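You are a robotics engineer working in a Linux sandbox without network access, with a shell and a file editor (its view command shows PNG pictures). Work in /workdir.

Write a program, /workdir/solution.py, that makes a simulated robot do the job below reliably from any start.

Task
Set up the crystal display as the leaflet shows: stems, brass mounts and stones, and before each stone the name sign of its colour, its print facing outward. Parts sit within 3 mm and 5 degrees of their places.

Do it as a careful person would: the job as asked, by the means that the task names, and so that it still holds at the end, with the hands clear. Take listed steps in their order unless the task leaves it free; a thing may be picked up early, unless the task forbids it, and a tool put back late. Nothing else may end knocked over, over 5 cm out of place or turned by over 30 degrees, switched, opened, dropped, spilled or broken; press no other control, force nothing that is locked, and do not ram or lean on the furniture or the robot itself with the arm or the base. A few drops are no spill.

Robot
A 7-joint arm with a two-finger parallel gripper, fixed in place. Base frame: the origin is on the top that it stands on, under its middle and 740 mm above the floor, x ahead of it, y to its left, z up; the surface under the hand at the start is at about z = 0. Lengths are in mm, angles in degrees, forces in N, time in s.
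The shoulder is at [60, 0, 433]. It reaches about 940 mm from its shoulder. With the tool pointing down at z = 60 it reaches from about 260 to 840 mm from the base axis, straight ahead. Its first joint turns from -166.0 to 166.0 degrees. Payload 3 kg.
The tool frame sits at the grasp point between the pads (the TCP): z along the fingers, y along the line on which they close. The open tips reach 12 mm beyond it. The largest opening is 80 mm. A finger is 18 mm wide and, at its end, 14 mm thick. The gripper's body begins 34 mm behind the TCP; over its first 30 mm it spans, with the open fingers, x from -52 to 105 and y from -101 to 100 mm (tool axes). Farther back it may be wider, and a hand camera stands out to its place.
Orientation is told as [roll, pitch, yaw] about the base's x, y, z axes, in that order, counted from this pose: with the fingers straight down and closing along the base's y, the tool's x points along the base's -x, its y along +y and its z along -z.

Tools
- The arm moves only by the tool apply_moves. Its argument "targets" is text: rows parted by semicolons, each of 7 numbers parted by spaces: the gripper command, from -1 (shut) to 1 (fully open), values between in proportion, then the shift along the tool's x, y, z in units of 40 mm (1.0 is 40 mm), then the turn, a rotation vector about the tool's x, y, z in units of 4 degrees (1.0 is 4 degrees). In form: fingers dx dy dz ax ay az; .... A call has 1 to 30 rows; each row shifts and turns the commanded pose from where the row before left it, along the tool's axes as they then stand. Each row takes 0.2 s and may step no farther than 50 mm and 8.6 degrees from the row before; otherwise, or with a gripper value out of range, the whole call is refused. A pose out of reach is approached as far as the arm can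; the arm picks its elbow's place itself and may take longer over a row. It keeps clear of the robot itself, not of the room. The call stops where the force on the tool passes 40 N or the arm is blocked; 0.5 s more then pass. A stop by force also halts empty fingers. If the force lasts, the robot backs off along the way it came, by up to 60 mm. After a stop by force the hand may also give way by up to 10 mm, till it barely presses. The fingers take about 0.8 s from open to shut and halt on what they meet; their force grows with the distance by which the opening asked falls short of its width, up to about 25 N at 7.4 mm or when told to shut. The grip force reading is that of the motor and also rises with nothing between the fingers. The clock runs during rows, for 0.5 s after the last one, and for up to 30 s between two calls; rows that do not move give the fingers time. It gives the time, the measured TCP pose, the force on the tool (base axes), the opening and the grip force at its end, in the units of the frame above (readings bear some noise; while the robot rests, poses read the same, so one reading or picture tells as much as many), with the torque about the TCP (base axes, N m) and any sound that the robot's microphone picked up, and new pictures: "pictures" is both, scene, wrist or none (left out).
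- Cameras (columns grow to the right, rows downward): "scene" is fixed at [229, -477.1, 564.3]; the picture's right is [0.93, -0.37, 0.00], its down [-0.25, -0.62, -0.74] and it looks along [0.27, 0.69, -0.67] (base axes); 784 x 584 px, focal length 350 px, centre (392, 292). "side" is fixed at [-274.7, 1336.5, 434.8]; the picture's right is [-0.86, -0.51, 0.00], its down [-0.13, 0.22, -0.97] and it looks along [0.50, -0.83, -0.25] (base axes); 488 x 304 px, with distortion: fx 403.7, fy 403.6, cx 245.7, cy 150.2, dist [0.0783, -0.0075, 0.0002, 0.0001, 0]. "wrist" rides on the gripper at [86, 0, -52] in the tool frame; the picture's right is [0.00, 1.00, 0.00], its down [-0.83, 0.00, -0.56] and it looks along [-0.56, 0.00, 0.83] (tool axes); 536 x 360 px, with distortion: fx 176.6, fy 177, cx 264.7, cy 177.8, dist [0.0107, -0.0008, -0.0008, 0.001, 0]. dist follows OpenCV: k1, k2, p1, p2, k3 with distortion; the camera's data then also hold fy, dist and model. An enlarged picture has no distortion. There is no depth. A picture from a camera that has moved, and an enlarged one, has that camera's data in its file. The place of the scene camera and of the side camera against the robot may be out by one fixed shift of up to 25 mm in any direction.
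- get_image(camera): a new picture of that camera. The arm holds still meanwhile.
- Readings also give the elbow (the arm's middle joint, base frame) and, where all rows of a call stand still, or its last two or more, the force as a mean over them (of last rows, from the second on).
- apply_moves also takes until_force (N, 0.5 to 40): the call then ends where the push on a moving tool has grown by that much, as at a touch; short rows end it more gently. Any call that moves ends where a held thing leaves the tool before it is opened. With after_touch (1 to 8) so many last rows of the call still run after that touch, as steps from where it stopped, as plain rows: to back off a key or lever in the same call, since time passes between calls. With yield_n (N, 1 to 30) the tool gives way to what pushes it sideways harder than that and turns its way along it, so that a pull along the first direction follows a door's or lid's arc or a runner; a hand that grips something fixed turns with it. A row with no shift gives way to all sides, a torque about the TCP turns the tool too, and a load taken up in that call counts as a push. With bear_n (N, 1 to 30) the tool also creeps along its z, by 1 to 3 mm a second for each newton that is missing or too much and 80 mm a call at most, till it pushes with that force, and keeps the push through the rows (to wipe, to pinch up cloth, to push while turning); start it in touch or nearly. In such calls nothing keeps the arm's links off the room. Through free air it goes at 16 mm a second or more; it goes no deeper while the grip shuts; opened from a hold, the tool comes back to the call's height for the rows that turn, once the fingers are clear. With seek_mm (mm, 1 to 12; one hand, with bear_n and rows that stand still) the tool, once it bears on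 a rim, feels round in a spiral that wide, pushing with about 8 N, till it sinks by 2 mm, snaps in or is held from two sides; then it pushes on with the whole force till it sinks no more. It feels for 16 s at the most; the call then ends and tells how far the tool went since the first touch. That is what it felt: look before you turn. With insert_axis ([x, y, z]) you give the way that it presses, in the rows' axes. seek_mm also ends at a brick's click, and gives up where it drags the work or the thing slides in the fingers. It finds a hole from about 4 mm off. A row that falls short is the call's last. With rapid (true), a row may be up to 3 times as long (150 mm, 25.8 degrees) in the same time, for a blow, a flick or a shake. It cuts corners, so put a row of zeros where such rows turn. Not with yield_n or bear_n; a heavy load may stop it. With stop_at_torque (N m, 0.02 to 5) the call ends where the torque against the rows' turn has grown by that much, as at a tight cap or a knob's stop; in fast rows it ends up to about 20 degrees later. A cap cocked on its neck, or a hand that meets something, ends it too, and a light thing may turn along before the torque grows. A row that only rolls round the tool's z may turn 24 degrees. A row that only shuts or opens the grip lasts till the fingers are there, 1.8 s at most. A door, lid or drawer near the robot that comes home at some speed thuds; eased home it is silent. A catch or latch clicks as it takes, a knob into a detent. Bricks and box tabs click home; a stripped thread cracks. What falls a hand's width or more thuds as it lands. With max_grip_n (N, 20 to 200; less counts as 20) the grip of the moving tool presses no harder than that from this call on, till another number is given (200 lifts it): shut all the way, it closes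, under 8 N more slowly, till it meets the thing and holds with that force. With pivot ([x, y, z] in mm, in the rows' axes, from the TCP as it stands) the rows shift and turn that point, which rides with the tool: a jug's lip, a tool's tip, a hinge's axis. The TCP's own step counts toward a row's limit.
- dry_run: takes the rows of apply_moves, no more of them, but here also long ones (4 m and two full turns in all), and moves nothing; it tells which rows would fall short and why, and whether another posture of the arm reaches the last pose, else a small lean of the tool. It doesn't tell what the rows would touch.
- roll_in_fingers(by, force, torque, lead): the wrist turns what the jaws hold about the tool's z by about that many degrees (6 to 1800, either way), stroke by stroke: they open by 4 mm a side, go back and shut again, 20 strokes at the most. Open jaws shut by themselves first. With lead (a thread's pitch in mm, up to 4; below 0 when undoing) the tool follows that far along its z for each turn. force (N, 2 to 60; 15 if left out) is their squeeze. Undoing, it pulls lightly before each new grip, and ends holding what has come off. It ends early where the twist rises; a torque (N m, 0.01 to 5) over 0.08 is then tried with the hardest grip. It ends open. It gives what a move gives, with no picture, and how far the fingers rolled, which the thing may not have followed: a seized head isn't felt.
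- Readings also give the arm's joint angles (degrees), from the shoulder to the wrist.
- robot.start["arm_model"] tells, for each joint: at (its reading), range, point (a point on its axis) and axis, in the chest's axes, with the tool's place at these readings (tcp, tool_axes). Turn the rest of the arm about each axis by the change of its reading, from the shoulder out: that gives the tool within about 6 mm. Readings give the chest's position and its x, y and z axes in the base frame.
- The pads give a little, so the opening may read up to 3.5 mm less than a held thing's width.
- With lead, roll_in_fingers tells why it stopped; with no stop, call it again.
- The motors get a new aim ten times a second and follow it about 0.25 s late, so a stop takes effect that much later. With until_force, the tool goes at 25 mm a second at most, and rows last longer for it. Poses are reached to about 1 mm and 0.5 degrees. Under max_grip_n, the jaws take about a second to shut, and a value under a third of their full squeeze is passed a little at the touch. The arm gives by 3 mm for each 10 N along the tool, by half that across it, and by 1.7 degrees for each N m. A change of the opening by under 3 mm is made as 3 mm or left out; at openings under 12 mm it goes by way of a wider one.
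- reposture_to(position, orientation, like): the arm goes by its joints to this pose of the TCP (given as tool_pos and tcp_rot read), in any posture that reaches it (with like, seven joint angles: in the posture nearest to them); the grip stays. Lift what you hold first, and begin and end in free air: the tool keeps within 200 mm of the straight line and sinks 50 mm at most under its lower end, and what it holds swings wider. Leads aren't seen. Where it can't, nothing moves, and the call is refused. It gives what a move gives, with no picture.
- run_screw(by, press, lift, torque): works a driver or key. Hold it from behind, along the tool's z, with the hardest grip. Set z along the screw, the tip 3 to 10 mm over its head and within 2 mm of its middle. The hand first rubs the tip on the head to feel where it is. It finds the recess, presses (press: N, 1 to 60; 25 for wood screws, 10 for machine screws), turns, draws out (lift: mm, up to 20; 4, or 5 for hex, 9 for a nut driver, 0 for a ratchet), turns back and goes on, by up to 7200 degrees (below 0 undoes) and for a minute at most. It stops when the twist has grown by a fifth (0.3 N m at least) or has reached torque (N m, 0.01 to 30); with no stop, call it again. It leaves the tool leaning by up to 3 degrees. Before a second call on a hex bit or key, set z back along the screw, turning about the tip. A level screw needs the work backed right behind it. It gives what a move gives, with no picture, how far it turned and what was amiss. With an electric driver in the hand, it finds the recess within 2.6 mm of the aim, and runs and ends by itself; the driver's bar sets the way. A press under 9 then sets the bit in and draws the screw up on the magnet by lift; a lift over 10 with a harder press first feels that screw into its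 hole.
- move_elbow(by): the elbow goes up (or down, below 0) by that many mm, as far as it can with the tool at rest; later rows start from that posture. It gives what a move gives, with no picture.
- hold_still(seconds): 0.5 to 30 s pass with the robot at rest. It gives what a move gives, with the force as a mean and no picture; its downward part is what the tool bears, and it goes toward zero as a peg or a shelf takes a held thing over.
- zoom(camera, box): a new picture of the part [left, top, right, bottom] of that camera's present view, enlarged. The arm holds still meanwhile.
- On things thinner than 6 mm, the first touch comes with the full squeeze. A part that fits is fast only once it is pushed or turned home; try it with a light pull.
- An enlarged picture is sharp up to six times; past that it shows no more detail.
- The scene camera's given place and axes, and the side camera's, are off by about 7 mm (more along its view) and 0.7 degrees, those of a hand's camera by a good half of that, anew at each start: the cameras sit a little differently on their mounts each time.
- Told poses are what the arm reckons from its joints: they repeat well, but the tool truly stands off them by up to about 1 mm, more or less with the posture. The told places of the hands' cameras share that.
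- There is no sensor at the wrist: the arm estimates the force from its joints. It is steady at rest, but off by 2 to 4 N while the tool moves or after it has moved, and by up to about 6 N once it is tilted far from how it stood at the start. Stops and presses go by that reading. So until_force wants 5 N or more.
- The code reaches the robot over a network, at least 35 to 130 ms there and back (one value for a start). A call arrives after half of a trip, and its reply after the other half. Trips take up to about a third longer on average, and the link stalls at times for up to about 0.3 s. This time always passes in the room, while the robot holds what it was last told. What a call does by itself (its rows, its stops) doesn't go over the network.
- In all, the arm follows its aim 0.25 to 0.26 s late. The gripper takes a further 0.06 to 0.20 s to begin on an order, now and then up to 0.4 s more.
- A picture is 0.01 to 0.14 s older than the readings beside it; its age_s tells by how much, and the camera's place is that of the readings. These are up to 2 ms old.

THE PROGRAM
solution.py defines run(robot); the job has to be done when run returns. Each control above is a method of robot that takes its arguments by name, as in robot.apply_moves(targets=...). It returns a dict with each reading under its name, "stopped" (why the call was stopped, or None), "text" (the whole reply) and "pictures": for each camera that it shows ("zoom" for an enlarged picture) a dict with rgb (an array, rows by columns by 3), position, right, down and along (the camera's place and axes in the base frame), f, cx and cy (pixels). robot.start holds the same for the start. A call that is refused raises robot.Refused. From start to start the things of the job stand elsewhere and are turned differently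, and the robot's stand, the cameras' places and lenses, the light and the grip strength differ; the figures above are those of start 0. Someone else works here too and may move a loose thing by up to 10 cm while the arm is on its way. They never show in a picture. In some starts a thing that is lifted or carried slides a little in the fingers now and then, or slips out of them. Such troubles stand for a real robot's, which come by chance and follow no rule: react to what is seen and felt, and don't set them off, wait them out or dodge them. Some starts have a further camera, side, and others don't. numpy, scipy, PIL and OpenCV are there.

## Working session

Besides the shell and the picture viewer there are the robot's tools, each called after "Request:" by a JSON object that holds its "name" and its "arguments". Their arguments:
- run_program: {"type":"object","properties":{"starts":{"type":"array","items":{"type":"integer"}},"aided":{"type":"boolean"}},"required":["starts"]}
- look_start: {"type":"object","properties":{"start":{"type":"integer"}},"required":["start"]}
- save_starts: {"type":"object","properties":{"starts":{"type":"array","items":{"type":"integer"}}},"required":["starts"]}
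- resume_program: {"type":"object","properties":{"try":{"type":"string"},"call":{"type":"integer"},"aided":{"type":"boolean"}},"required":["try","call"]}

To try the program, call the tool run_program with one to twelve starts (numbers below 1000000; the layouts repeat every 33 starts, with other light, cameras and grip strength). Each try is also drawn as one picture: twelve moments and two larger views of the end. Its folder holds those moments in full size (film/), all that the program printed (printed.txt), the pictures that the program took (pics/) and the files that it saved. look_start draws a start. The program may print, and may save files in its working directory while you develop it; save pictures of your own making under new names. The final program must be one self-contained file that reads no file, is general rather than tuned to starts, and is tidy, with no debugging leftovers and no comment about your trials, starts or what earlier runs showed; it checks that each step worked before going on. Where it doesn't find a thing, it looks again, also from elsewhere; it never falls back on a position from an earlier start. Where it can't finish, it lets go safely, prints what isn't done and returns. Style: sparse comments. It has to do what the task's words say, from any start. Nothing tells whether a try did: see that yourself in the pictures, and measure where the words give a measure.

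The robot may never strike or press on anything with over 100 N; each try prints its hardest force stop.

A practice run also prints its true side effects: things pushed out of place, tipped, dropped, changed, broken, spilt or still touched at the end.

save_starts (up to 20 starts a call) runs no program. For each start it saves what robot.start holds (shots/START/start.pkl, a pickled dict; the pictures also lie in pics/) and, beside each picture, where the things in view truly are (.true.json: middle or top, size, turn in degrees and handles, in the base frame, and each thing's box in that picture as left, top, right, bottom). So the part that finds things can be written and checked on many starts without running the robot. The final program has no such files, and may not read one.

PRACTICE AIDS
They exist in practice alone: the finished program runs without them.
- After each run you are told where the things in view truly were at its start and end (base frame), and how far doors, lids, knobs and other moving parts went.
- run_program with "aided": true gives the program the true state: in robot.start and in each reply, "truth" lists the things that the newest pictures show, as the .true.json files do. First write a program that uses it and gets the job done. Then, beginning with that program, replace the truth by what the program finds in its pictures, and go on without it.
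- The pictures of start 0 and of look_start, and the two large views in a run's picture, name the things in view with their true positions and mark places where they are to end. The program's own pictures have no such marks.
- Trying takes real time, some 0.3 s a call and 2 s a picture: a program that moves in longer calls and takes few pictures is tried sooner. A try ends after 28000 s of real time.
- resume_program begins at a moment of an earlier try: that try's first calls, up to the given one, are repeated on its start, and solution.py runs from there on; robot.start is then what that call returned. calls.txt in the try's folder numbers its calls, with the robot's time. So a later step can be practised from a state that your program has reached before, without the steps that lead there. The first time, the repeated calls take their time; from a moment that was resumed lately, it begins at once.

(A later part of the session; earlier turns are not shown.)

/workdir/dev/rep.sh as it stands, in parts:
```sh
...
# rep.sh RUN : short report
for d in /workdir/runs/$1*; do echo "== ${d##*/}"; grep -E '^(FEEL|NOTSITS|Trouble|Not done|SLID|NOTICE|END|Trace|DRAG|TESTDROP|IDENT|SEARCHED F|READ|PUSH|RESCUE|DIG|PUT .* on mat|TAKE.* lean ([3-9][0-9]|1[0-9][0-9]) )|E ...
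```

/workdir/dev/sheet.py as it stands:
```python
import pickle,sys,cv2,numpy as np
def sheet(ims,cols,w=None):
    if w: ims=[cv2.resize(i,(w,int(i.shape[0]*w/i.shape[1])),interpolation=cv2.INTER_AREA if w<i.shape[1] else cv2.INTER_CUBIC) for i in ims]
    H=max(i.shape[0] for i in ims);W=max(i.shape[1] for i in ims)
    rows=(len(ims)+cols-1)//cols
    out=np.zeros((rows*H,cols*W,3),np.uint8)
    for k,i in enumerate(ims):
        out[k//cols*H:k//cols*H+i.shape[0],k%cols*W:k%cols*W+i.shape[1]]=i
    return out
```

View /workdir/runs/020_start47/film.png

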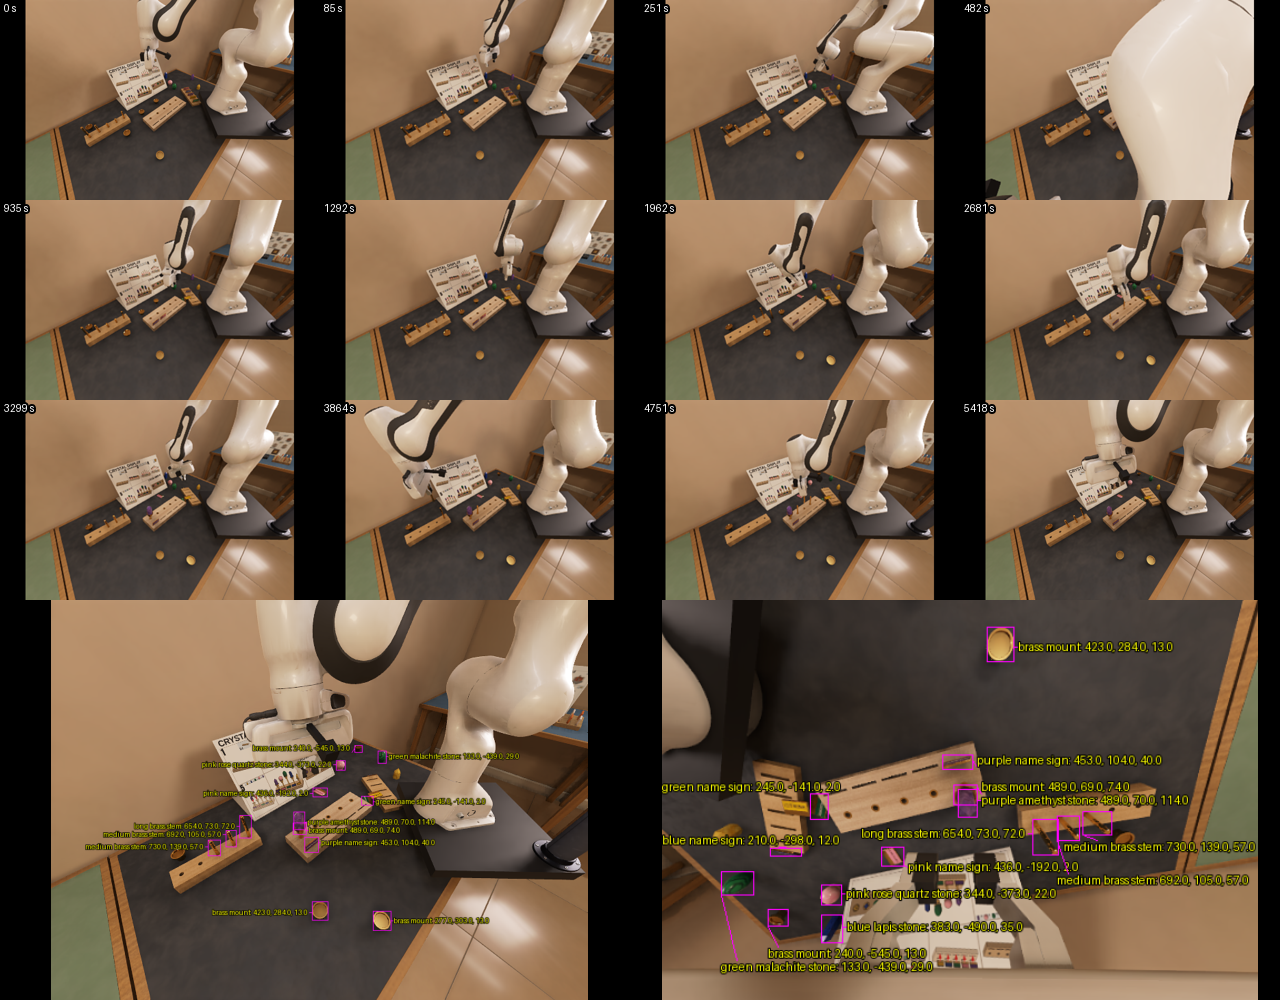

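```bash
cd /workdir && sed -n 44,77p runs/020_start47/printed.txt | cut -c1-220; cat dev/show.py dev/lib.py
```

```text
STOCK [('purple', 60), ('pink', 90), ('green', 120), ('blue', 90), ('yellow', 60)] base [388.96  -7.2    0.  ] -45.0281734802614 [('purple stone', [114.0, -459.0]), ('yellow stone', [92.0, -296.0]), ('blue stone', [383.0
TAKE green sign [ 163. -104.   11.] cost 25.3 (90, 28, 4, 3, 17, (0, 6), 0.0) tilt 40/39 lean 0 t=106
   slide [0. 0. 0.]  miss [ 0.4 -0.3 -0.2] F [ 0.6 -1.3  0.8] w 18.5  
   fit#25 check_seat SIGN_RACK score 0.83 seen 0.17 d [-0.21 -1.88 -0.93] [0.   0.   0.13]
   fit#25 measure SIGN.shape score 0.85 seen 0.66 d [ 0.25 -0.67  0.01] [0. 0. 0.]
   slide [  0.46  -2.56 -50.94] {'until_force': 10} miss [ 0.04  0.26 -0.16] F [-1.1 -1.6  0. ] w 18.5  
   fit#26 check_seat SIGN_RACK score 0.82 seen 0.22 d [-0.34  0.08 -0.54] [ 0.   0.  -0.1]
   fit#26 measure SIGN.shape score 0.69 seen 0.87 d [ 0.09 -0.03  0.01] [0. 0. 0.]
   slide [-14.98  -4.02 -18.57] {'until_force': 10} miss [-0.12 -0.18 -0.13] F [-1.3 -0.8  0.3] w 18.5  
   slide [0. 0. 0.]  miss [0.1 0.  0.1] F [-0.9 -1.3  0.2] w 3.5  
      truth green name sign [ 162. -105.   46.] yaw -163.0 tilt 0
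   slide [ 0.  0. 18.] {'until_force': 25} miss [-0.6  0.1  0.2] F [ 0.3 -1.6 -0.9] w 3.5  
   slide [ 0.6 -0.1 -0.2] {'until_force': 25} miss [ 0.6  0.4 -0.1] F [ 0.2 -1.9 -0.8] w 3.5  
PUT green sign [364.9  16.9  23. ] on block t=133
      truth green name sign [ 245. -141.    2.] yaw -85.0 tilt 90
   hop False [-7.  1.  0.  3. -5. -3.  3.] the held thing left the tool; the commanded pose is now the measured one
   slide [0. 0. 0.]  miss [-0.6 -0.2  0. ] F [-0.1 -2.2 -0.4] w 0.0  
Trouble: the green sign is not where it was
FORGET green sign [ 250. -110.   39.] t=136
SEARCH sign green #27 t=136
IDENT #28 sign  score 0.37 ov 0.54 [ 254. -150.   11.] err [ 8.6 -8.6  9.1] lean 116/90
IDENT #31 sign  score 0.19 ov 0.44 [  91. -109.   26.] err [-94.7  73.3  -2. ] lean 95/0
IDENT #34 sign  score 0.37 ov 0.00 [131. -28.  63.] err [-54.7 154.2  34.6] lean 82/0
   hop True [-18.  -0.  18.  -0.   0.  -0.  -0.] None
IDENT #38 sign  score 0.23 ov 0.00 [ 91. -93.  56.] err [-94.8  88.5  27.8] lean 129/0
IDENT #42 sign  score 0.48 ov 0.00 [107.  85.  49.] err [-137.5  226.4   46.6] lean 122/90
   hop True [  4.  -0.  -6.  -2. -15.   0.  13.] None
IDENT #46 sign  score 0.67 ov 0.75 [ 510. -421.    2.] err [ 301.1 -163.3  -26. ] lean 90/0
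READ green sign unread lean 90 front [-0.  0. -1.]
SEARCHED True #49
RESCUE green sign real 181
PUSH green sign False [ 510. -421.    2.]
DIG green sign real 192
PUSH green sign False [ 510. -421.    2.]
from lib import *
# show.py run n [n..] : pictures with the fits made on them
V,err,sc,F=load2(sys.argv[1])[:4];ims=[];k=1
for n in map(int,sys.argv[2:]):
    v=V[n];im=bright(v,k)
    last={}
    for f in F:
        if f[0]==n: last.setdefault((f[1],f[2]),f)
    for f in last.values():
        v.T=f[9];v.eye=v.T[:3,3]
        if f[2]!='?': draw(im,v,eval(f[2]),f[4],k,(0,255,0),[Block(*b) for b in f[8]])
    cv2.putText(im,str(n),(5,20),0,.7,(255,255,255));ims.append(im)
tile(ims,min(3,len(ims)) if len(ims)!=4 else 2,(536,360) if len(ims)>4 else (804,540))
import sys,glob,time,json; sys.path.insert(0,'/workdir/dev')
from sheet import *
for _f in sorted(glob.glob('/workdir/src/*.py')): exec(compile(open(_f).read(),_f,'exec'))
np.set_printoptions(suppress=True,precision=2,linewidth=160)
def load(run):
    return [View(p,p['tool'],p['width']) for p in pickle.load(open(f'/workdir/runs/{run}/shots.pkl','rb'))]
def bright(v,k=1):
    im=cv2.resize(v.rgb[...,::-1],None,fx=k,fy=k,interpolation=cv2.INTER_CUBIC)
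    return (255*(im/255.)**.6).astype('u1')
def draw(im,v,shape,T,k=1,col=(0,255,0),blocks=()):
    e=Edges(shape,T,v,blocks)
    for u in e.uv: cv2.circle(im,tuple(np.round(((u+.5)*k-.5)*16).astype(int)),8*(k>1)+4,col,-1,cv2.LINE_AA,4)
def load2(run):
    d=pickle.load(open(f'/workdir/runs/{run}/shots.pkl','rb'));out=[]
    for tag,dd in d[0]:
        v=View.__new__(View);v.__dict__.update(dd);v.smooth=cv2.GaussianBlur(v.rgb.astype(np.float32),(0,0),.7);v.tag=tag;out.append(v)
    return (out,)+tuple(d[1:])
def truth(st):
    tr={}
    for f in glob.glob(f'/workdir/shots/{st%33}/pics/*.true.json'):
        for t in json.load(open(f))['things']: tr[tuple(t['centre'])]=t
    return list(tr.values())
def tile(ims,cols,size=(536,360),out='/tmp/a.png'):
    ims=[cv2.resize(i,size,interpolation=cv2.INTER_AREA) for i in ims];ims+=[ims[0]*0]*(-len(ims)%cols)
    cv2.imwrite(out,np.vstack([np.hstack(ims[k:k+cols]) for k in range(0,len(ims),cols)]))
DESIGN=[('purple',60),('pink',90),('green',120),('blue',90),('yellow',60)]
def world(st):
    sc=st if isinstance(st,dict) else pickle.load(open('/workdir/dev/worlds.pkl','rb'))[st];S=Scene.__new__(Scene);S.table=sc['table'];S.mat=sc['mat']
    S.things=[Thing(s,T) for s,T in zip((LEAFLET,BASE,STEM_RACK,SIGN_RACK),sc['things'])];S.leaflet,S.base,S.stem_rack,S.sign_rack=S.things;S.parts=[]
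    S.room=[under(0),box((MAT_HALF[0]+12,-2000,0),(2000,2000,2000)).moved(S.table)];S.low=under(66)
    for k,h,c,T in sc['parts']:
        kind={'sign':SIGN,'mount':MOUNT,'stem':STEMS.get(int(h)),'stone':STONES.get(c)}[k];hold={'sign':S.sign_rack,'stem':S.stem_rack}.get(k)
        t=Thing(kind.shape,T,kind,c,hold);t.T=T;S.parts.append(t)
    return S
def topview(S,extra=(),k=0.55,c=(330,-20),size=(640,420)):
    im=np.full((size[1],size[0],3),40,'u1');P=lambda p:np.int32(np.c_[size[0]/2-(p[:,1]-c[1])*k,size[1]/2-(p[:,0]-c[0])*k])
    cv2.polylines(im,[P(apply(S.table,frame(-378,378,-578,578,0)))],True,(90,130,170))
    for b in S.blocks():
        pts=apply(b.T,ring(b.half[0],0,16)) if b.round else corners(b)
        cv2.polylines(im,[cv2.convexHull(P(pts))],True,(200,200,200) if any(b is s for s in STAND) else (80,200,255))
    for T,balls,col in extra:
        for q,r in zip(P(apply(T,balls[:,:3])),balls[:,3]): cv2.circle(im,tuple(map(int,q)),int(r*k),col)
    return im
```

```bash
cd /workdir && python3 dev/show.py 020_start47 27 28 29 30 45 46 47 48 58
```

```text
(no output)
```

View /tmp/a.png

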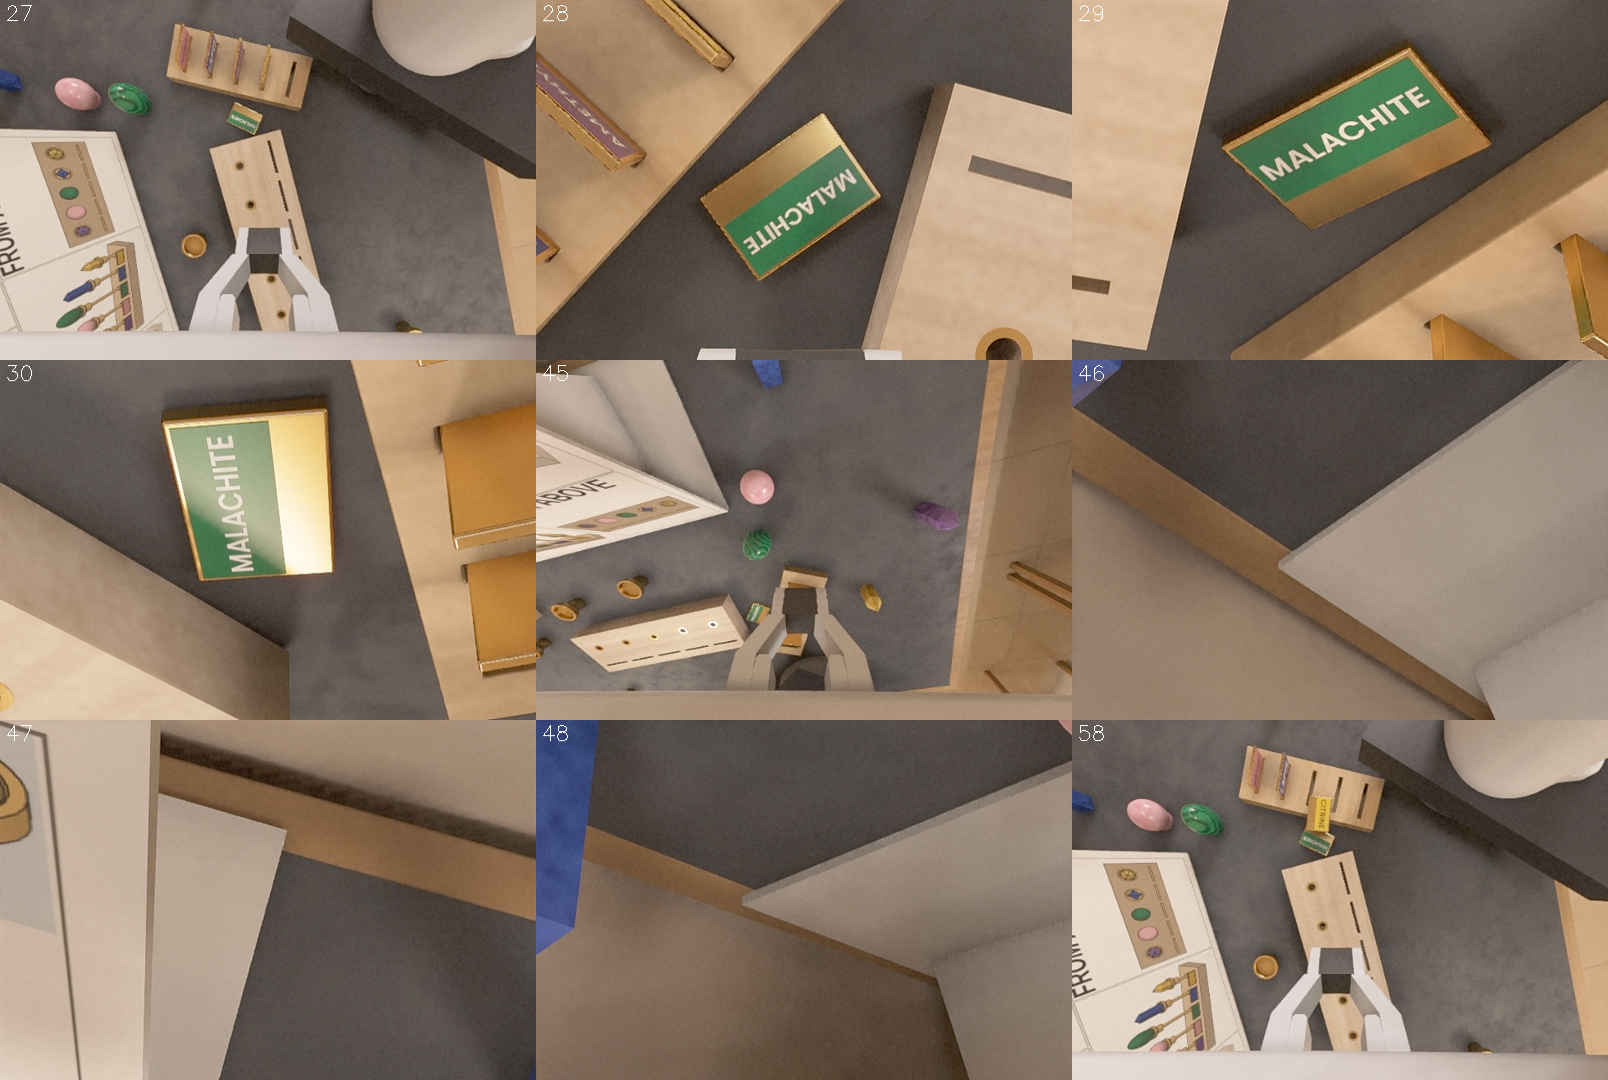

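```bash
cd /workdir && grep -nE 'stopped|force on|passed|SOUND|40 N' runs/020_start35/printed.txt | cut -c1-220 | head -20; echo; grep -nE 'TESTDROP' -A6 runs/020_start35/printed.txt | grep -E 'TESTDROP|truth|left the|thud' | cut -c1-200; echo; grep -nE 'TESTDROP' -A6 runs/020_start44/printed.txt | grep -E 'TESTDROP|truth|left the|thud' | cut -c1-200
```

```text
80:   slide [  0.    0.  -11.7] {'until_force': 7} miss [0.6 0.  5.5] F [-1.1  1.1 -1.6] w 4.1 stopped in row 6: the force on the tool changed by as much as was asked; the commanded pose now lies on the row's line, as fa
99:   slide [ 0.6 -0.1 69.8] {'until_force': 25} miss [  0.3   0.3 -46.5] F [-2.3  1.8 -1.6] w 0.0 stopped in row 3: the held thing left the tool; the commanded pose is now the measured one 
138:   slide [ 0.    0.   -5.77] {'until_force': 6} miss [-0.4   0.6   1.87] F [-1.8  1.9 -2.2] w 4.1 stopped in row 8: the force on the tool changed by as much as was asked; the commanded pose now lies on the row's line
140:   slide [  0.     0.   -13.37] {'until_force': 7} miss [-0.2   0.   13.17] F [-2.1  2.1 -1. ] w 4.1 stopped in row 3: the force on the tool changed by as much as was asked; the commanded pose now lies on the row's l
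141:   slide [  0.     0.   -13.17] {'until_force': 15} miss [-0.5  -0.2  12.57] F [-2.4  0.9 -2.3] w 4.1 stopped in row 4: the force on the tool changed by as much as was asked; the commanded pose now lies on the row's 
176:   slide [  0.     0.   -12.52] {'until_force': 7} miss [-0.1   0.4   5.22] F [-1.   2.2 -0.5] w 4.1 stopped in row 7: the force on the tool changed by as much as was asked; the commanded pose now lies on the row's l
235:   slide [  0.    0.  -12.1] {'until_force': 7} miss [0.  0.  5.3] F [-2.8  1.5  0.5] w 4.1 stopped in row 8: the force on the tool changed by as much as was asked; the commanded pose now lies on the row's line, as f
280:   slide [  0.     0.   -11.29] {'until_force': 7} miss [0.1  0.   6.59] F [ 0.   2.2 -2.7] w 4.1 stopped in row 6: the force on the tool changed by as much as was asked; the commanded pose now lies on the row's line
305:      SOUND {'heard': 'thud'}
313:   hop False [ 2. -2. -1.  0. -7.  3. -5.] the force on the tool passed its limit at 40 N (the readings are from after the stop); the commanded pose is now the measured one
355:   slide [  0.     0.   -20.09] {'until_force': 7} miss [0.1  0.2  6.09] F [-2.1 -0.5  1.4] w 9.1 stopped in row 13: the force on the tool changed by as much as was asked; the commanded pose now lies on the row's lin
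400:   slide [  0.    0.  -20.8] {'until_force': 7} miss [-0.4 -0.3  6. ] F [-1.   1.   0.3] w 9.6 stopped in row 11: the force on the tool changed by as much as was asked; the commanded pose now lies on the row's line, 
486:   slide [  0.    0.  -20.6] {'until_force': 7} miss [0.5 0.1 6.3] F [-0.4  0.   2. ] w 9.8 stopped in row 12: the force on the tool changed by as much as was asked; the commanded pose now lies on the row's line, as 
527:   slide [  0.    0.  -20.5] {'until_force': 7} miss [0.1 0.2 5.9] F [-0.5  1.1 -0.7] w 9.6 stopped in row 12: the force on the tool changed by as much as was asked; the commanded pose now lies on the row's line, as 
567:   slide [  0.     0.   -19.82] {'until_force': 7} miss [0.8  0.   6.62] F [-3.   0.1 -1.7] w 9.6 stopped in row 12: the force on the tool changed by as much as was asked; the commanded pose now lies on the row's lin
616:   slide [  0.     0.   -13.97] {'until_force': 7} miss [ 1.   -0.1   6.17] F [-1.1  1.1 -1.1] w 38.4 stopped in row 8: the force on the tool changed by as much as was asked; the commanded pose now lies on the row's 
662:   slide [  0.     0.   -14.63] {'until_force': 7} miss [0.7  0.   5.73] F [-1.4  1.1 -2. ] w 38.6 stopped in row 9: the force on the tool changed by as much as was asked; the commanded pose now lies on the row's lin
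682:      SOUND {'heard': 'thud'}
743:   slide [  0.     0.   -15.23] {'until_force': 7} miss [ 0.8  -0.1   5.63] F [-1.4  1.6 -0.8] w 38.4 stopped in row 10: the force on the tool changed by as much as was asked; the commanded pose now lies on the row's
788:   slide [  0.     0.   -14.55] {'until_force': 7} miss [0.3  0.6  5.65] F [-1.7  0.6 -0.1] w 37.9 stopped in row 9: the force on the tool changed by as much as was asked; the commanded pose now lies on the row's lin

303:TESTDROP 120 mm stem [332. 284. 250.]
304-      truth long brass stem [333. 283.  97.] yaw -67.0 tilt 1
305-      SOUND {'heard': 'thud'}
424:TESTDROP 90 mm stem [291. 295. 164.]
425-      truth medium brass stem [291. 294.  82.] yaw -55.0 tilt 0
681:TESTDROP mount [439. 105. 135.]
682-      SOUND {'heard': 'thud'}
814:TESTDROP mount [410. 110. 172.]
815-      truth brass mount [429. 131.  16.] yaw 125.0 tilt 69
816-      SOUND {'heard': 'thud'}
886:TESTDROP purple stone [375.  64. 190.]
887-      truth purple amethyst stone [495.  72.  15.] yaw 91.0 tilt 90
888-      truth brass mount [362.  65.  75.] yaw -53.0 tilt 5
1047:TESTDROP blue stone [ 650. -193.  214.]
1048-      truth blue lapis stone [ 646. -109.   25.] yaw -10.0 tilt 124
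1049-      SOUND {'heard': 'thud'}
1051-      truth blue lapis stone [ 646. -104.   21.] yaw 10.0 tilt 120
1152:TESTDROP green stone [ 764. -105.  185.]
1153-      truth green malachite stone [688. -77.  19.] yaw 28.0 tilt 86
1154-      SOUND {'heard': 'thud'}
1156-      truth green malachite stone [683. -76.  17.] yaw 31.0 tilt 94

238:TESTDROP blue sign [ 617. -116.  125.]
239-      truth blue name sign [ 621. -121.   37.] yaw -44.0 tilt 2
489:TESTDROP 60 mm stem [283. 291. 141.]
678:TESTDROP mount [390. 141. 160.]
679-      SOUND {'heard': 'thud'}
803:TESTDROP mount [263. 278. 136.]
1162:TESTDROP green stone [424.  15. 244.]
1163-      truth long brass stem [413.  14.  74.] yaw -120.0 tilt 5
1164-      truth green malachite stone [488.  26.  26.] yaw 48.0 tilt 92
1165-      truth brass mount [418.  15. 134.] yaw -165.0 tilt 5
1167-      truth green malachite stone [529.  50.  17.] yaw -149.0 tilt 94
```

```bash
cd /workdir && sed -n 290,330p runs/020_start35/printed.txt | cut -c1-230; echo ...; sed -n 84,104p runs/020_start35/printed.txt | cut -c1-200; python3 dev/show.py 020_start35 60 61 62 65 66 67
```

```text
   fit#59 measure STEMS[120].sha score 0.80 seen 0.79 d [-0.03  0.02 -0.04] [0. 0. 0.]
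   slide [ -0.24  -0.32 -19.99] {'until_force': 10} miss [ 0.24 -0.08 -0.81] F [ 0.1 -0.3 -1.1] w 24.0  
   fit#60 check_seat STEM_RACK score 0.92 seen 0.46 d [-0.06 -0.05  0.29] [0.   0.   0.02]
   fit#60 measure STEMS[120].sha score 0.82 seen 0.79 d [-0.03  0.04 -0.05] [0. 0. 0.]
   slide [ -0.32   0.02 -40.91] {'until_force': 10} miss [ 0.22 -0.22  0.91] F [ 0.7  0.4 -0.3] w 24.0  
   slide [0. 0. 0.]  miss [0. 0. 0.] F [0.7 0.8 0. ] w 9.6  
      truth long brass stem [207. 365. 105.] yaw -43.0 tilt 0
   slide [ 0.  0. 34.] {'until_force': 25} miss [-0.1 -0.4 -0.6] F [ 0.   2.7 -2.8] w 9.6  
      truth long brass stem [207. 366. 155.] yaw -43.0 tilt 0
   slide [ 0.1  0.4 50.6] {'until_force': 25} miss [-0.2  0.3  0.1] F [ 0.1  1.3 -3.4] w 9.6  
PUT 120 mm stem [443.6 -22.5  14.5] on block t=336
      truth long brass stem [207. 366. 236.] yaw -43.0 tilt 0
      truth long brass stem [333. 284. 210.] yaw -66.0 tilt 0
TESTDROP 120 mm stem [332. 284. 250.]
      truth long brass stem [333. 283.  97.] yaw -67.0 tilt 1
      SOUND {'heard': 'thud'}
   slide [  4.09 -11.28   0.  ]  miss [-0.29  0.58  0.1 ] F [-0.7  1.1 -1.3] w 23.5  
   slide [ 0.  0. 15.]  miss [-0.6 -0.3 -0.8] F [-1.5 -0.5 -2.6] w 23.5  
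   slide [0. 0. 0.]  miss [0.2 0.1 0.2] F [-1.5 -0.4 -2.6] w 0.0  
   slide [0. 0. 0.]  miss [0. 0. 0.] F [-1.5 -0.3 -2.6] w 0.0  
Trouble: the 120 mm stem is not where it was
FORGET 120 mm stem [336. 274. 166.] t=343
SEARCH stem None #61 t=343
   hop False [ 2. -2. -1.  0. -7.  3. -5.] the force on the tool passed its limit at 40 N (the readings are from after the stop); the commanded pose is now the measured one
      truth long brass stem [300. 265.  41.] yaw -43.0 tilt 90
IDENT #62 stem  score 0.11 ov 0.17 [ 89. 245.  13.] err [-154.7  -86.7  -43.7] lean 74/0
IDENT #66 stem  score 0.76 ov 0.88 [301. 265.  42.] err [0.6 0.2 1. ] lean 90/90
SEARCHED True #69
TAKE 120 mm stem [260. 221.  42.] cost 5.1 (0, 106, 10, 0.3, 0.0, (0, 0), 0.0) tilt 30/60 lean 90 t=381
   slide [0. 0. 0.]  miss [0.1 0.  0. ] F [-2.3  2.  -1.4] w 24.0  
   fit#70 locate STEMS[120].sha score 0.70 seen 1.00 d [-0.52  0.27  0.  ] [-0.    0.   -0.08]
   slide [ -0.74   0.55 -40.16] {'until_force': 10} miss [0.14 0.75 0.06] F [-1.1 -0.1  0.4] w 24.0  
   fit#71 locate STEMS[120].sha score 0.78 seen 1.00 d [0.45 0.03 0.  ] [0.   0.   0.06]
   slide [ -6.86  -8.3  -18.13] {'until_force': 10} miss [-0.14  0.   -0.57] F [-1.4  1.3 -0.8] w 24.0  
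   slide [ 0.    0.   -0.73]  miss [0.2  0.   0.93] F [-1.4  1.3 -0.7] w 24.0  
   slide [0. 0. 0.]  miss [-0.1  0.2 -0.1] F [-1.9  1.4 -0.9] w 9.1  
      truth long brass stem [301. 265.  52.] yaw -43.0 tilt 90
   slide [ 0.  0. 11.] {'until_force': 25} miss [ 0.2 -0.5 -0.7] F [-2.3  0.7 -3. ] w 9.1  
      truth long brass stem [301. 265. 102.] yaw -43.0 tilt 90
   slide [-0.2  0.5 50.7] {'until_force': 25} miss [ 0.2 -0.3 -0.1] F [-1.9 -0.6 -3. ] w 9.1  
PUT 120 mm stem [443.6 -22.5  14.5] on block t=403
...
   slide [-0.23 -0.67 29.43]  miss [ 0.03 -0.63 -0.23] F [-0.9 -0.3 -2.4] w 12.0  
   fit#27 measure SIGN.shape score 0.77 seen 0.91 d [-0.46 -0.29 -0.01] [0. 0. 0.]
SITS green sign [-0.46 -0.29 -0.01] lean 0.0
TAKE purple sign [ 605. -203.   11.] cost 2.7 (270, 28, 4, 0, 0, (0, 0), 0.0) tilt 20/20 lean 0 t=147
   slide [0. 0. 0.]  miss [ 0.1  0.  -0.2] F [-0.9 -0.2 -2.4] w 18.0  
   fit#29 check_seat SIGN_RACK score 0.85 seen 0.33 d [0.13 0.18 0.18] [0.   0.   0.03]
   fit#29 measure SIGN.shape score 0.84 seen 0.94 d [ 0.2   0.24 -0.01] [0. 0. 0.]
   slide [  0.05   0.08 -39.86] {'until_force': 10} miss [ 0.05 -0.48  0.16] F [-1.5 -0.1 -0.2] w 18.0  
   fit#30 check_seat SIGN_RACK score 0.89 seen 0.40 d [-0.22 -0.19  0.21] [ 0.    0.   -0.03]
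   fit#30 measure SIGN.shape score 0.90 seen 0.94 d [0.26 0.15 0.  ] [0. 0. 0.]
   slide [ -6.94   9.77 -32.07] {'until_force': 10} miss [ 0.74  0.03 -0.03] F [-2.   0.3 -1. ] w 18.0  
   slide [-0.52 -0.02  0.02]  miss [-0.18 -0.38 -0.12] F [-1.6 -0.2 -1.3] w 18.0  
   slide [0. 0. 0.]  miss [-0.1  0.  -0.1] F [-1.9 -0.8 -1.6] w 3.6  
      truth purple name sign [ 604. -203.   46.] yaw -55.0 tilt 1
   slide [ 0.  0. 18.] {'until_force': 25} miss [-0.6  0.1  0.2] F [-1.5  0.3 -4.8] w 4.1  
   slide [ 0.6 -0.1 69.8] {'until_force': 25} miss [  0.3   0.3 -46.5] F [-2.3  1.8 -1.6] w 0.0 stopped in row 3: the held thing left the tool; the commanded pose is now the measured one 
   slide [0. 0. 0.]  miss [ 0.   0.  -0.4] F [-2.5  1.7 -1.4] w 0.0  
   slide [-0.3 -0.3 46.9] {'until_force': 15} miss [-0.2  0.5  0.5] F [-1.2  0.8 -2.1] w 0.0  
   fit#31 check_seat SIGN_RACK score 0.86 seen 0.28 d [ 0.33 -0.07 -0.28] [0.   0.   0.02]
   fit#31 measure SIGN.shape score 0.88 seen 0.94 d [ 0.35 -0.07  0.02] [0. 0. 0.]
Trouble: the purple sign stayed behind
```

View /tmp/a.png

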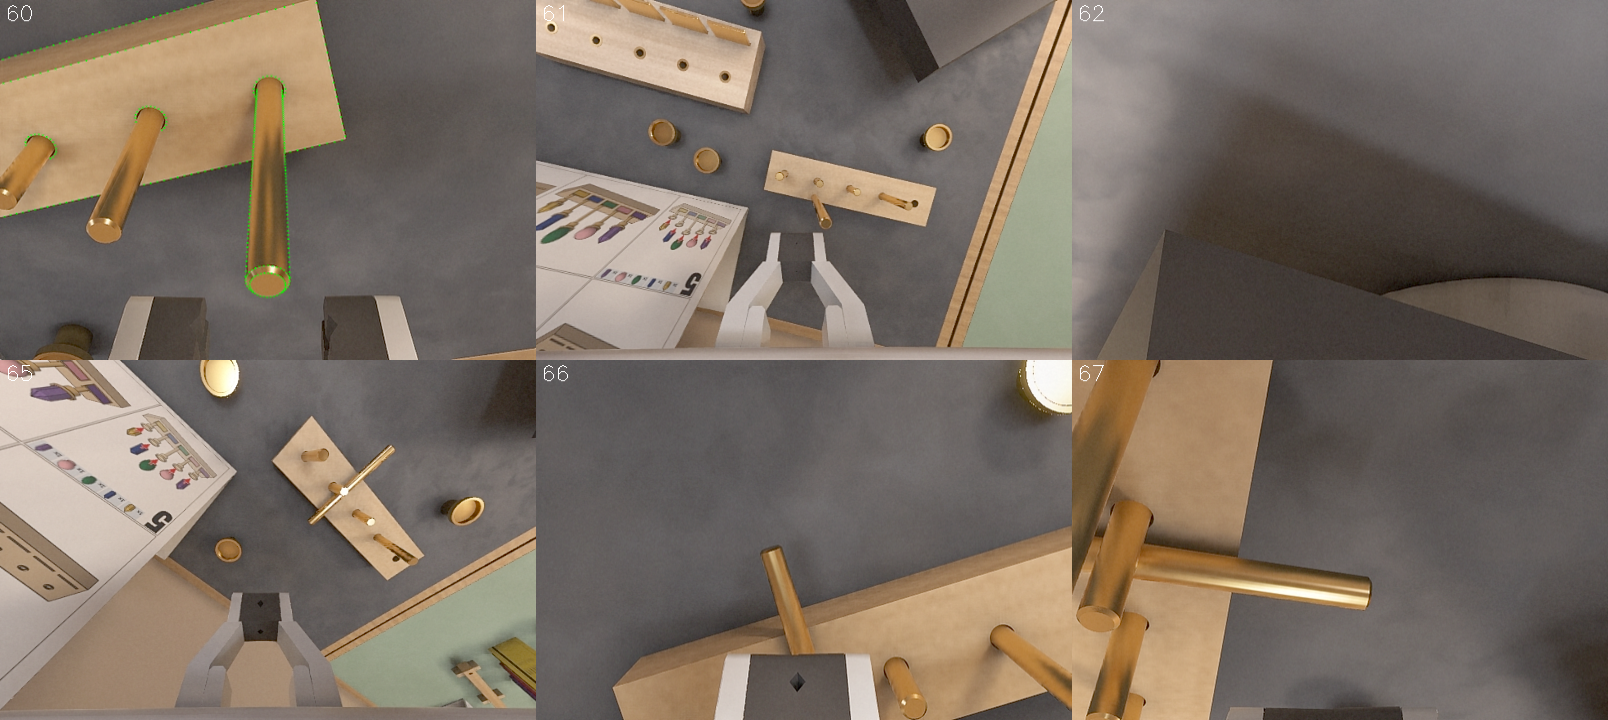

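```bash
cd /workdir && grep -E '^(TAKE|PUT|Trouble|SLID|TESTDROP|RESCUE|DIG|PUSH|Not done|READ|IDENT.*score 0.[5-9].*ov 0.[5-9])' runs/020_start47/printed.txt | awk '/TESTDROP 60/{f=1} f' | sed -E 's/  +/ /g; s/\([^ ]*, .*\) tilt/tilt/; s/ t=[0-9]+//; s/ real [0-9]+//' | grep -vE '^(RESCUE|DIG)' | uniq -c | cut -c5-110 | head -70; grep -rl 'not set down' runs | head
```

```text
  1 TESTDROP 60 mm stem [ 400. -110. 136.]
  1 Trouble: the 60 mm stem is not where it was
  1 IDENT #275 stem score 0.70 ov 0.93 [419. -72. 5.] err [-0.1 -0.5 -0. ] lean 90/90
  1 PUSH 60 mm stem True [436. -49. 6.]
  1 IDENT #285 stem score 0.76 ov 0.91 [429. -52. 5.] err [-0.3 0.1 -0. ] lean 90/90
  1 PUSH 60 mm stem False [429. -52. 5.]
  1 TAKE 60 mm stem [732. 139. 12.] cost 2.8 tilt 20/20 lean 0
  1 PUT 60 mm stem [ 314. -107.4 13.9] on block
  1 PUSH 60 mm stem False [429. -52. 5.]
  1 TAKE mount [ 463. -110. 0.] cost 1.7 tilt 0/0 lean 0
  1 PUT mount [276.2 302.7 0. ] on mat
  1 PUSH 60 mm stem False [429. -52. 5.]
  1 TAKE 120 mm stem [402. -20. 14.] cost 1.3 tilt 10/10 lean 0
  1 PUT 120 mm stem [657.2 71.9 12.3] on block
  1 TESTDROP 120 mm stem [529. 12. 196.]
  1 Trouble: the 120 mm stem is not where it was
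  1 IDENT #303 stem score 0.76 ov 0.87 [534. 12. 60.] err [ 0.4 -0.1 0. ] lean 0/0
  1 PUSH 60 mm stem False [429. -52. 5.]
  1 TAKE 120 mm stem [534. 12. 0.] cost 0.9 tilt 0/0 lean 0
  1 PUT 120 mm stem [657.2 71.9 12.3] on block
  1 PUSH 60 mm stem False [429. -52. 5.]
  1 TAKE 90 mm stem [358. -64. 14.] cost 1.9 tilt 10/10 lean 0
  1 PUT 90 mm stem [695.1 105.6 12.3] on block
  1 TESTDROP 90 mm stem [614. 46. 250.]
  1 Trouble: the 90 mm stem is not where it was
  1 IDENT #316 stem score 0.68 ov 0.82 [614. 45. 45.] err [0.4 0.3 0. ] lean 0/0
  1 PUSH 60 mm stem False [429. -52. 5.]
  1 TAKE 90 mm stem [446. 24. 14.] cost 1.1 tilt 0/0 lean 0
  1 PUT 90 mm stem [695.1 105.6 12.3] on block
  1 PUSH 60 mm stem False [429. -52. 5.]
  1 TAKE pink sign [409. 60. 22.] cost 2.2 tilt 10/10 lean 0
  1 PUT pink sign [ 209.5 -258.5 10.1] on block
  1 Trouble: the pink sign is not where it was
  1 IDENT #355 sign score 0.54 ov 0.79 [ 204. -238. 39.] err [ 0.6 -4.5 2.2] lean 7/0
  1 READ pink sign read lean 173 front [-0.3 0.9 0.1]
  1 PUSH 60 mm stem False [429. -52. 5.]
  1 TAKE 60 mm stem [ 314. -108. 14.] cost 2.5 tilt 20/20 lean 0
  1 PUT 60 mm stem [731.9 138.3 12.3] on block
  1 PUSH 60 mm stem False [429. -52. 5.]
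  1 TAKE 60 mm stem [733. 138. 12.] cost 1.5 tilt 0/0 lean 0
  1 PUT 60 mm stem [489.3 67.4 13.7] on block
  1 TAKE 120 mm stem [657. 72. 12.] cost 1.3 tilt 10/10 lean 0
  1 PUT 120 mm stem [401.9 -19.6 13.8] on block
  1 TAKE 90 mm stem [614. 45. 0.] cost 2.3 tilt 19/20 lean 0
  1 PUT 90 mm stem [358. -63.6 14.3] on block
  1 TAKE 90 mm stem [694. 106. 12.] cost 1.4 tilt 0/0 lean 0
  1 Trouble: things have been moved
  1 TAKE 90 mm stem [694. 106. 12.] cost 1.1 tilt 0/0 lean 0
  1 PUT 90 mm stem [445.8 23.9 14. ] on block
  1 PUSH 60 mm stem False [429. -52. 5.]
  1 TAKE mount [542. -76. 0.] cost 1.7 tilt 0/0 lean 0
  1 PUT mount [ 239.5 -545.8 0. ] on mat
  1 PUSH 60 mm stem False [429. -52. 5.]
  1 TAKE 120 mm stem [402. -20. 14.] cost 1.4 tilt 10/10 lean 0
  1 PUT 120 mm stem [657.5 72.9 11.8] on block
  1 SLID #397 120 mm stem [-21.4 0.4 121.2] err [ 0.2 -0.8 0.7] lean 0/0
  1 PUSH 60 mm stem False [429. -52. 5.]
  1 TAKE 90 mm stem [357. -64. 14.] cost 2.0 tilt 10/10 lean 0
  1 PUT 90 mm stem [694.4 105.6 11.9] on block
  1 PUSH 60 mm stem False [429. -52. 5.]
  1 TAKE 90 mm stem [445. 24. 14.] cost 1.4 tilt 0/0 lean 0
  1 PUT 90 mm stem [731.5 138.3 12.1] on block
  1 PUSH 60 mm stem False [429. -52. 5.]
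  1 TAKE 60 mm stem [490. 68. 14.] cost 1.7 tilt 10/10 lean 0
  1 PUT 60 mm stem [769. 171.3 12.1] on block
  1 PUSH 60 mm stem False [429. -52. 5.]
  1 TAKE 60 mm stem [769. 171. 12.] cost 2.3 tilt 20/20 lean 0
  1 PUT 60 mm stem [ 314.3 -107.4 13.5] on block
  1 PUSH 60 mm stem False [429. -52. 5.]
  1 TAKE 60 mm stem [ 314. -108. 14.] cost 2.1 tilt 20/20 lean 0
```

```bash
cd /workdir && head -3 runs/020_start47/calls.txt | cut -c1-200; grep -nE 'PUSH 60 mm stem False|RESCUE 60|TAKE 60' runs/020_start47/printed.txt | head -6 | cut -c1-170; awk 'NR>=60 && NR<=85' runs/020_start47/calls.txt | cut -c1-120; cat mk.sh; grep -nE 'PUT pink sign \[ 209' -A22 runs/020_start47/printed.txt | cut -c1-170 | head -40
```

```text
1 1.8 s reposture_to
2 5.0 s reposture_to
3 5.1 s get_image
567:TAKE 60 mm stem [694. 106.  11.] cost 2.7 (0, 46, 10, 0.3, 0.0, (0, 0), 0.0) tilt 20/20 lean 0 t=1479
595:RESCUE 60 mm stem real 1120
610:RESCUE 60 mm stem real 1170
611:PUSH 60 mm stem False [429. -52.   5.]
612:TAKE 60 mm stem [732. 139.  12.] cost 2.8 (0, 46, 10, 0.3, 0.0, (0, 0), 0.0) tilt 20/20 lean 0 t=1620
645:RESCUE 60 mm stem real 1210
60 107.3 s zoom
61 118.9 s apply_moves
62 120.5 s reposture_to
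63 122.1 s reposture_to
64 123.7 s reposture_to
65 123.8 s get_image
66 124.4 s zoom
67 127.1 s apply_moves
68 127.2 s zoom
69 129.3 s apply_moves
70 130.8 s apply_moves
71 132.1 s apply_moves
72 133.0 s apply_moves
73 134.5 s reposture_to
74 135.7 s apply_moves
75 137.6 s reposture_to
76 137.8 s get_image
77 140.4 s reposture_to
78 140.5 s zoom
79 144.0 s reposture_to
80 147.0 s reposture_to
81 147.1 s zoom
82 149.2 s reposture_to
83 149.4 s zoom
84 154.2 s reposture_to
85 154.3 s zoom
#!/bin/sh
cd /workdir; cat src/*.py dev/log.py dev/truthlog.py dev/log2.py $1 > solution.py; python -m pyflakes solution.py 2>/dev/null | grep -v -E 'redefinition|multiple imports'; python -c "import ast;ast.parse(open('solution.py').read())"
849:PUT pink sign [ 209.5 -258.5   10.1] on block t=1923
850-      truth pink name sign [ 429. -191.   10.] yaw -44.0 tilt 78
851-   hop False [12.  2.  2. -2.  6.  0.  3.] the held thing left the tool; the commanded pose is now the measured one
852-      truth pink name sign [ 436. -192.    2.] yaw -37.0 tilt 90
853-   slide [0. 0. 0.]  miss [ 0.8  1.6 -0.5] F [-0.4 -2.   0.6] w 0.0  
854-Trouble: the pink sign is not where it was
855-FORGET pink sign [396. -70. 106.] t=1926
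856-SEARCH sign pink #328 t=1926
857-IDENT #329 sign  score 0.52 ov 0.00 [93. 96. 56.] err [-151.8  237.4   53.7] lean 102/90
858-IDENT #332 sign  score 0.22 ov 0.26 [  93. -105.   19.] err [-151.9   36.4   17. ] lean 68/90
859-IDENT #335 sign  score 0.35 ov 0.41 [ 431. -188.   22.] err [-4.9  4.2 20.1] lean 88/90
860-IDENT #340 sign  score 0.20 ov 0.25 [ 206. -230.   47.] err [ 2.7  4.4 10.4] lean 60/0
861-IDENT #343 sign  score 0.00 ov 0.00 [390. 285.  23.] err [-63.  180.8 -16.8] lean 41/0
862-IDENT #346 sign  score 0.51 ov 0.00 [190. 361.  13.] err [-263.4  257.1  -26.6] lean 37/0
863-IDENT #351 sign  score 0.40 ov 0.56 [ 434. -182.   12.] err [-2.2  9.8  9.7] lean 90/90
864-IDENT #355 sign  score 0.54 ov 0.79 [ 204. -238.   39.] err [ 0.6 -4.5  2.2] lean 7/0
865-   print#355 [ 70.  45. 119. 124.  52.]
866-READ pink sign read lean 173 front [-0.3  0.9  0.1]
867-SEARCHED True #358
868-RESCUE 60 mm stem real 1509
869-PUSH 60 mm stem False [429. -52.   5.]
870-DIG 60 mm stem real 1514
871-TAKE 60 mm stem [ 314. -108.   14.] cost 2.5 (0, 46, 10, 0.3, 0.0, (0, 0), 0.0) tilt 20/20 lean 0 t=2080
```

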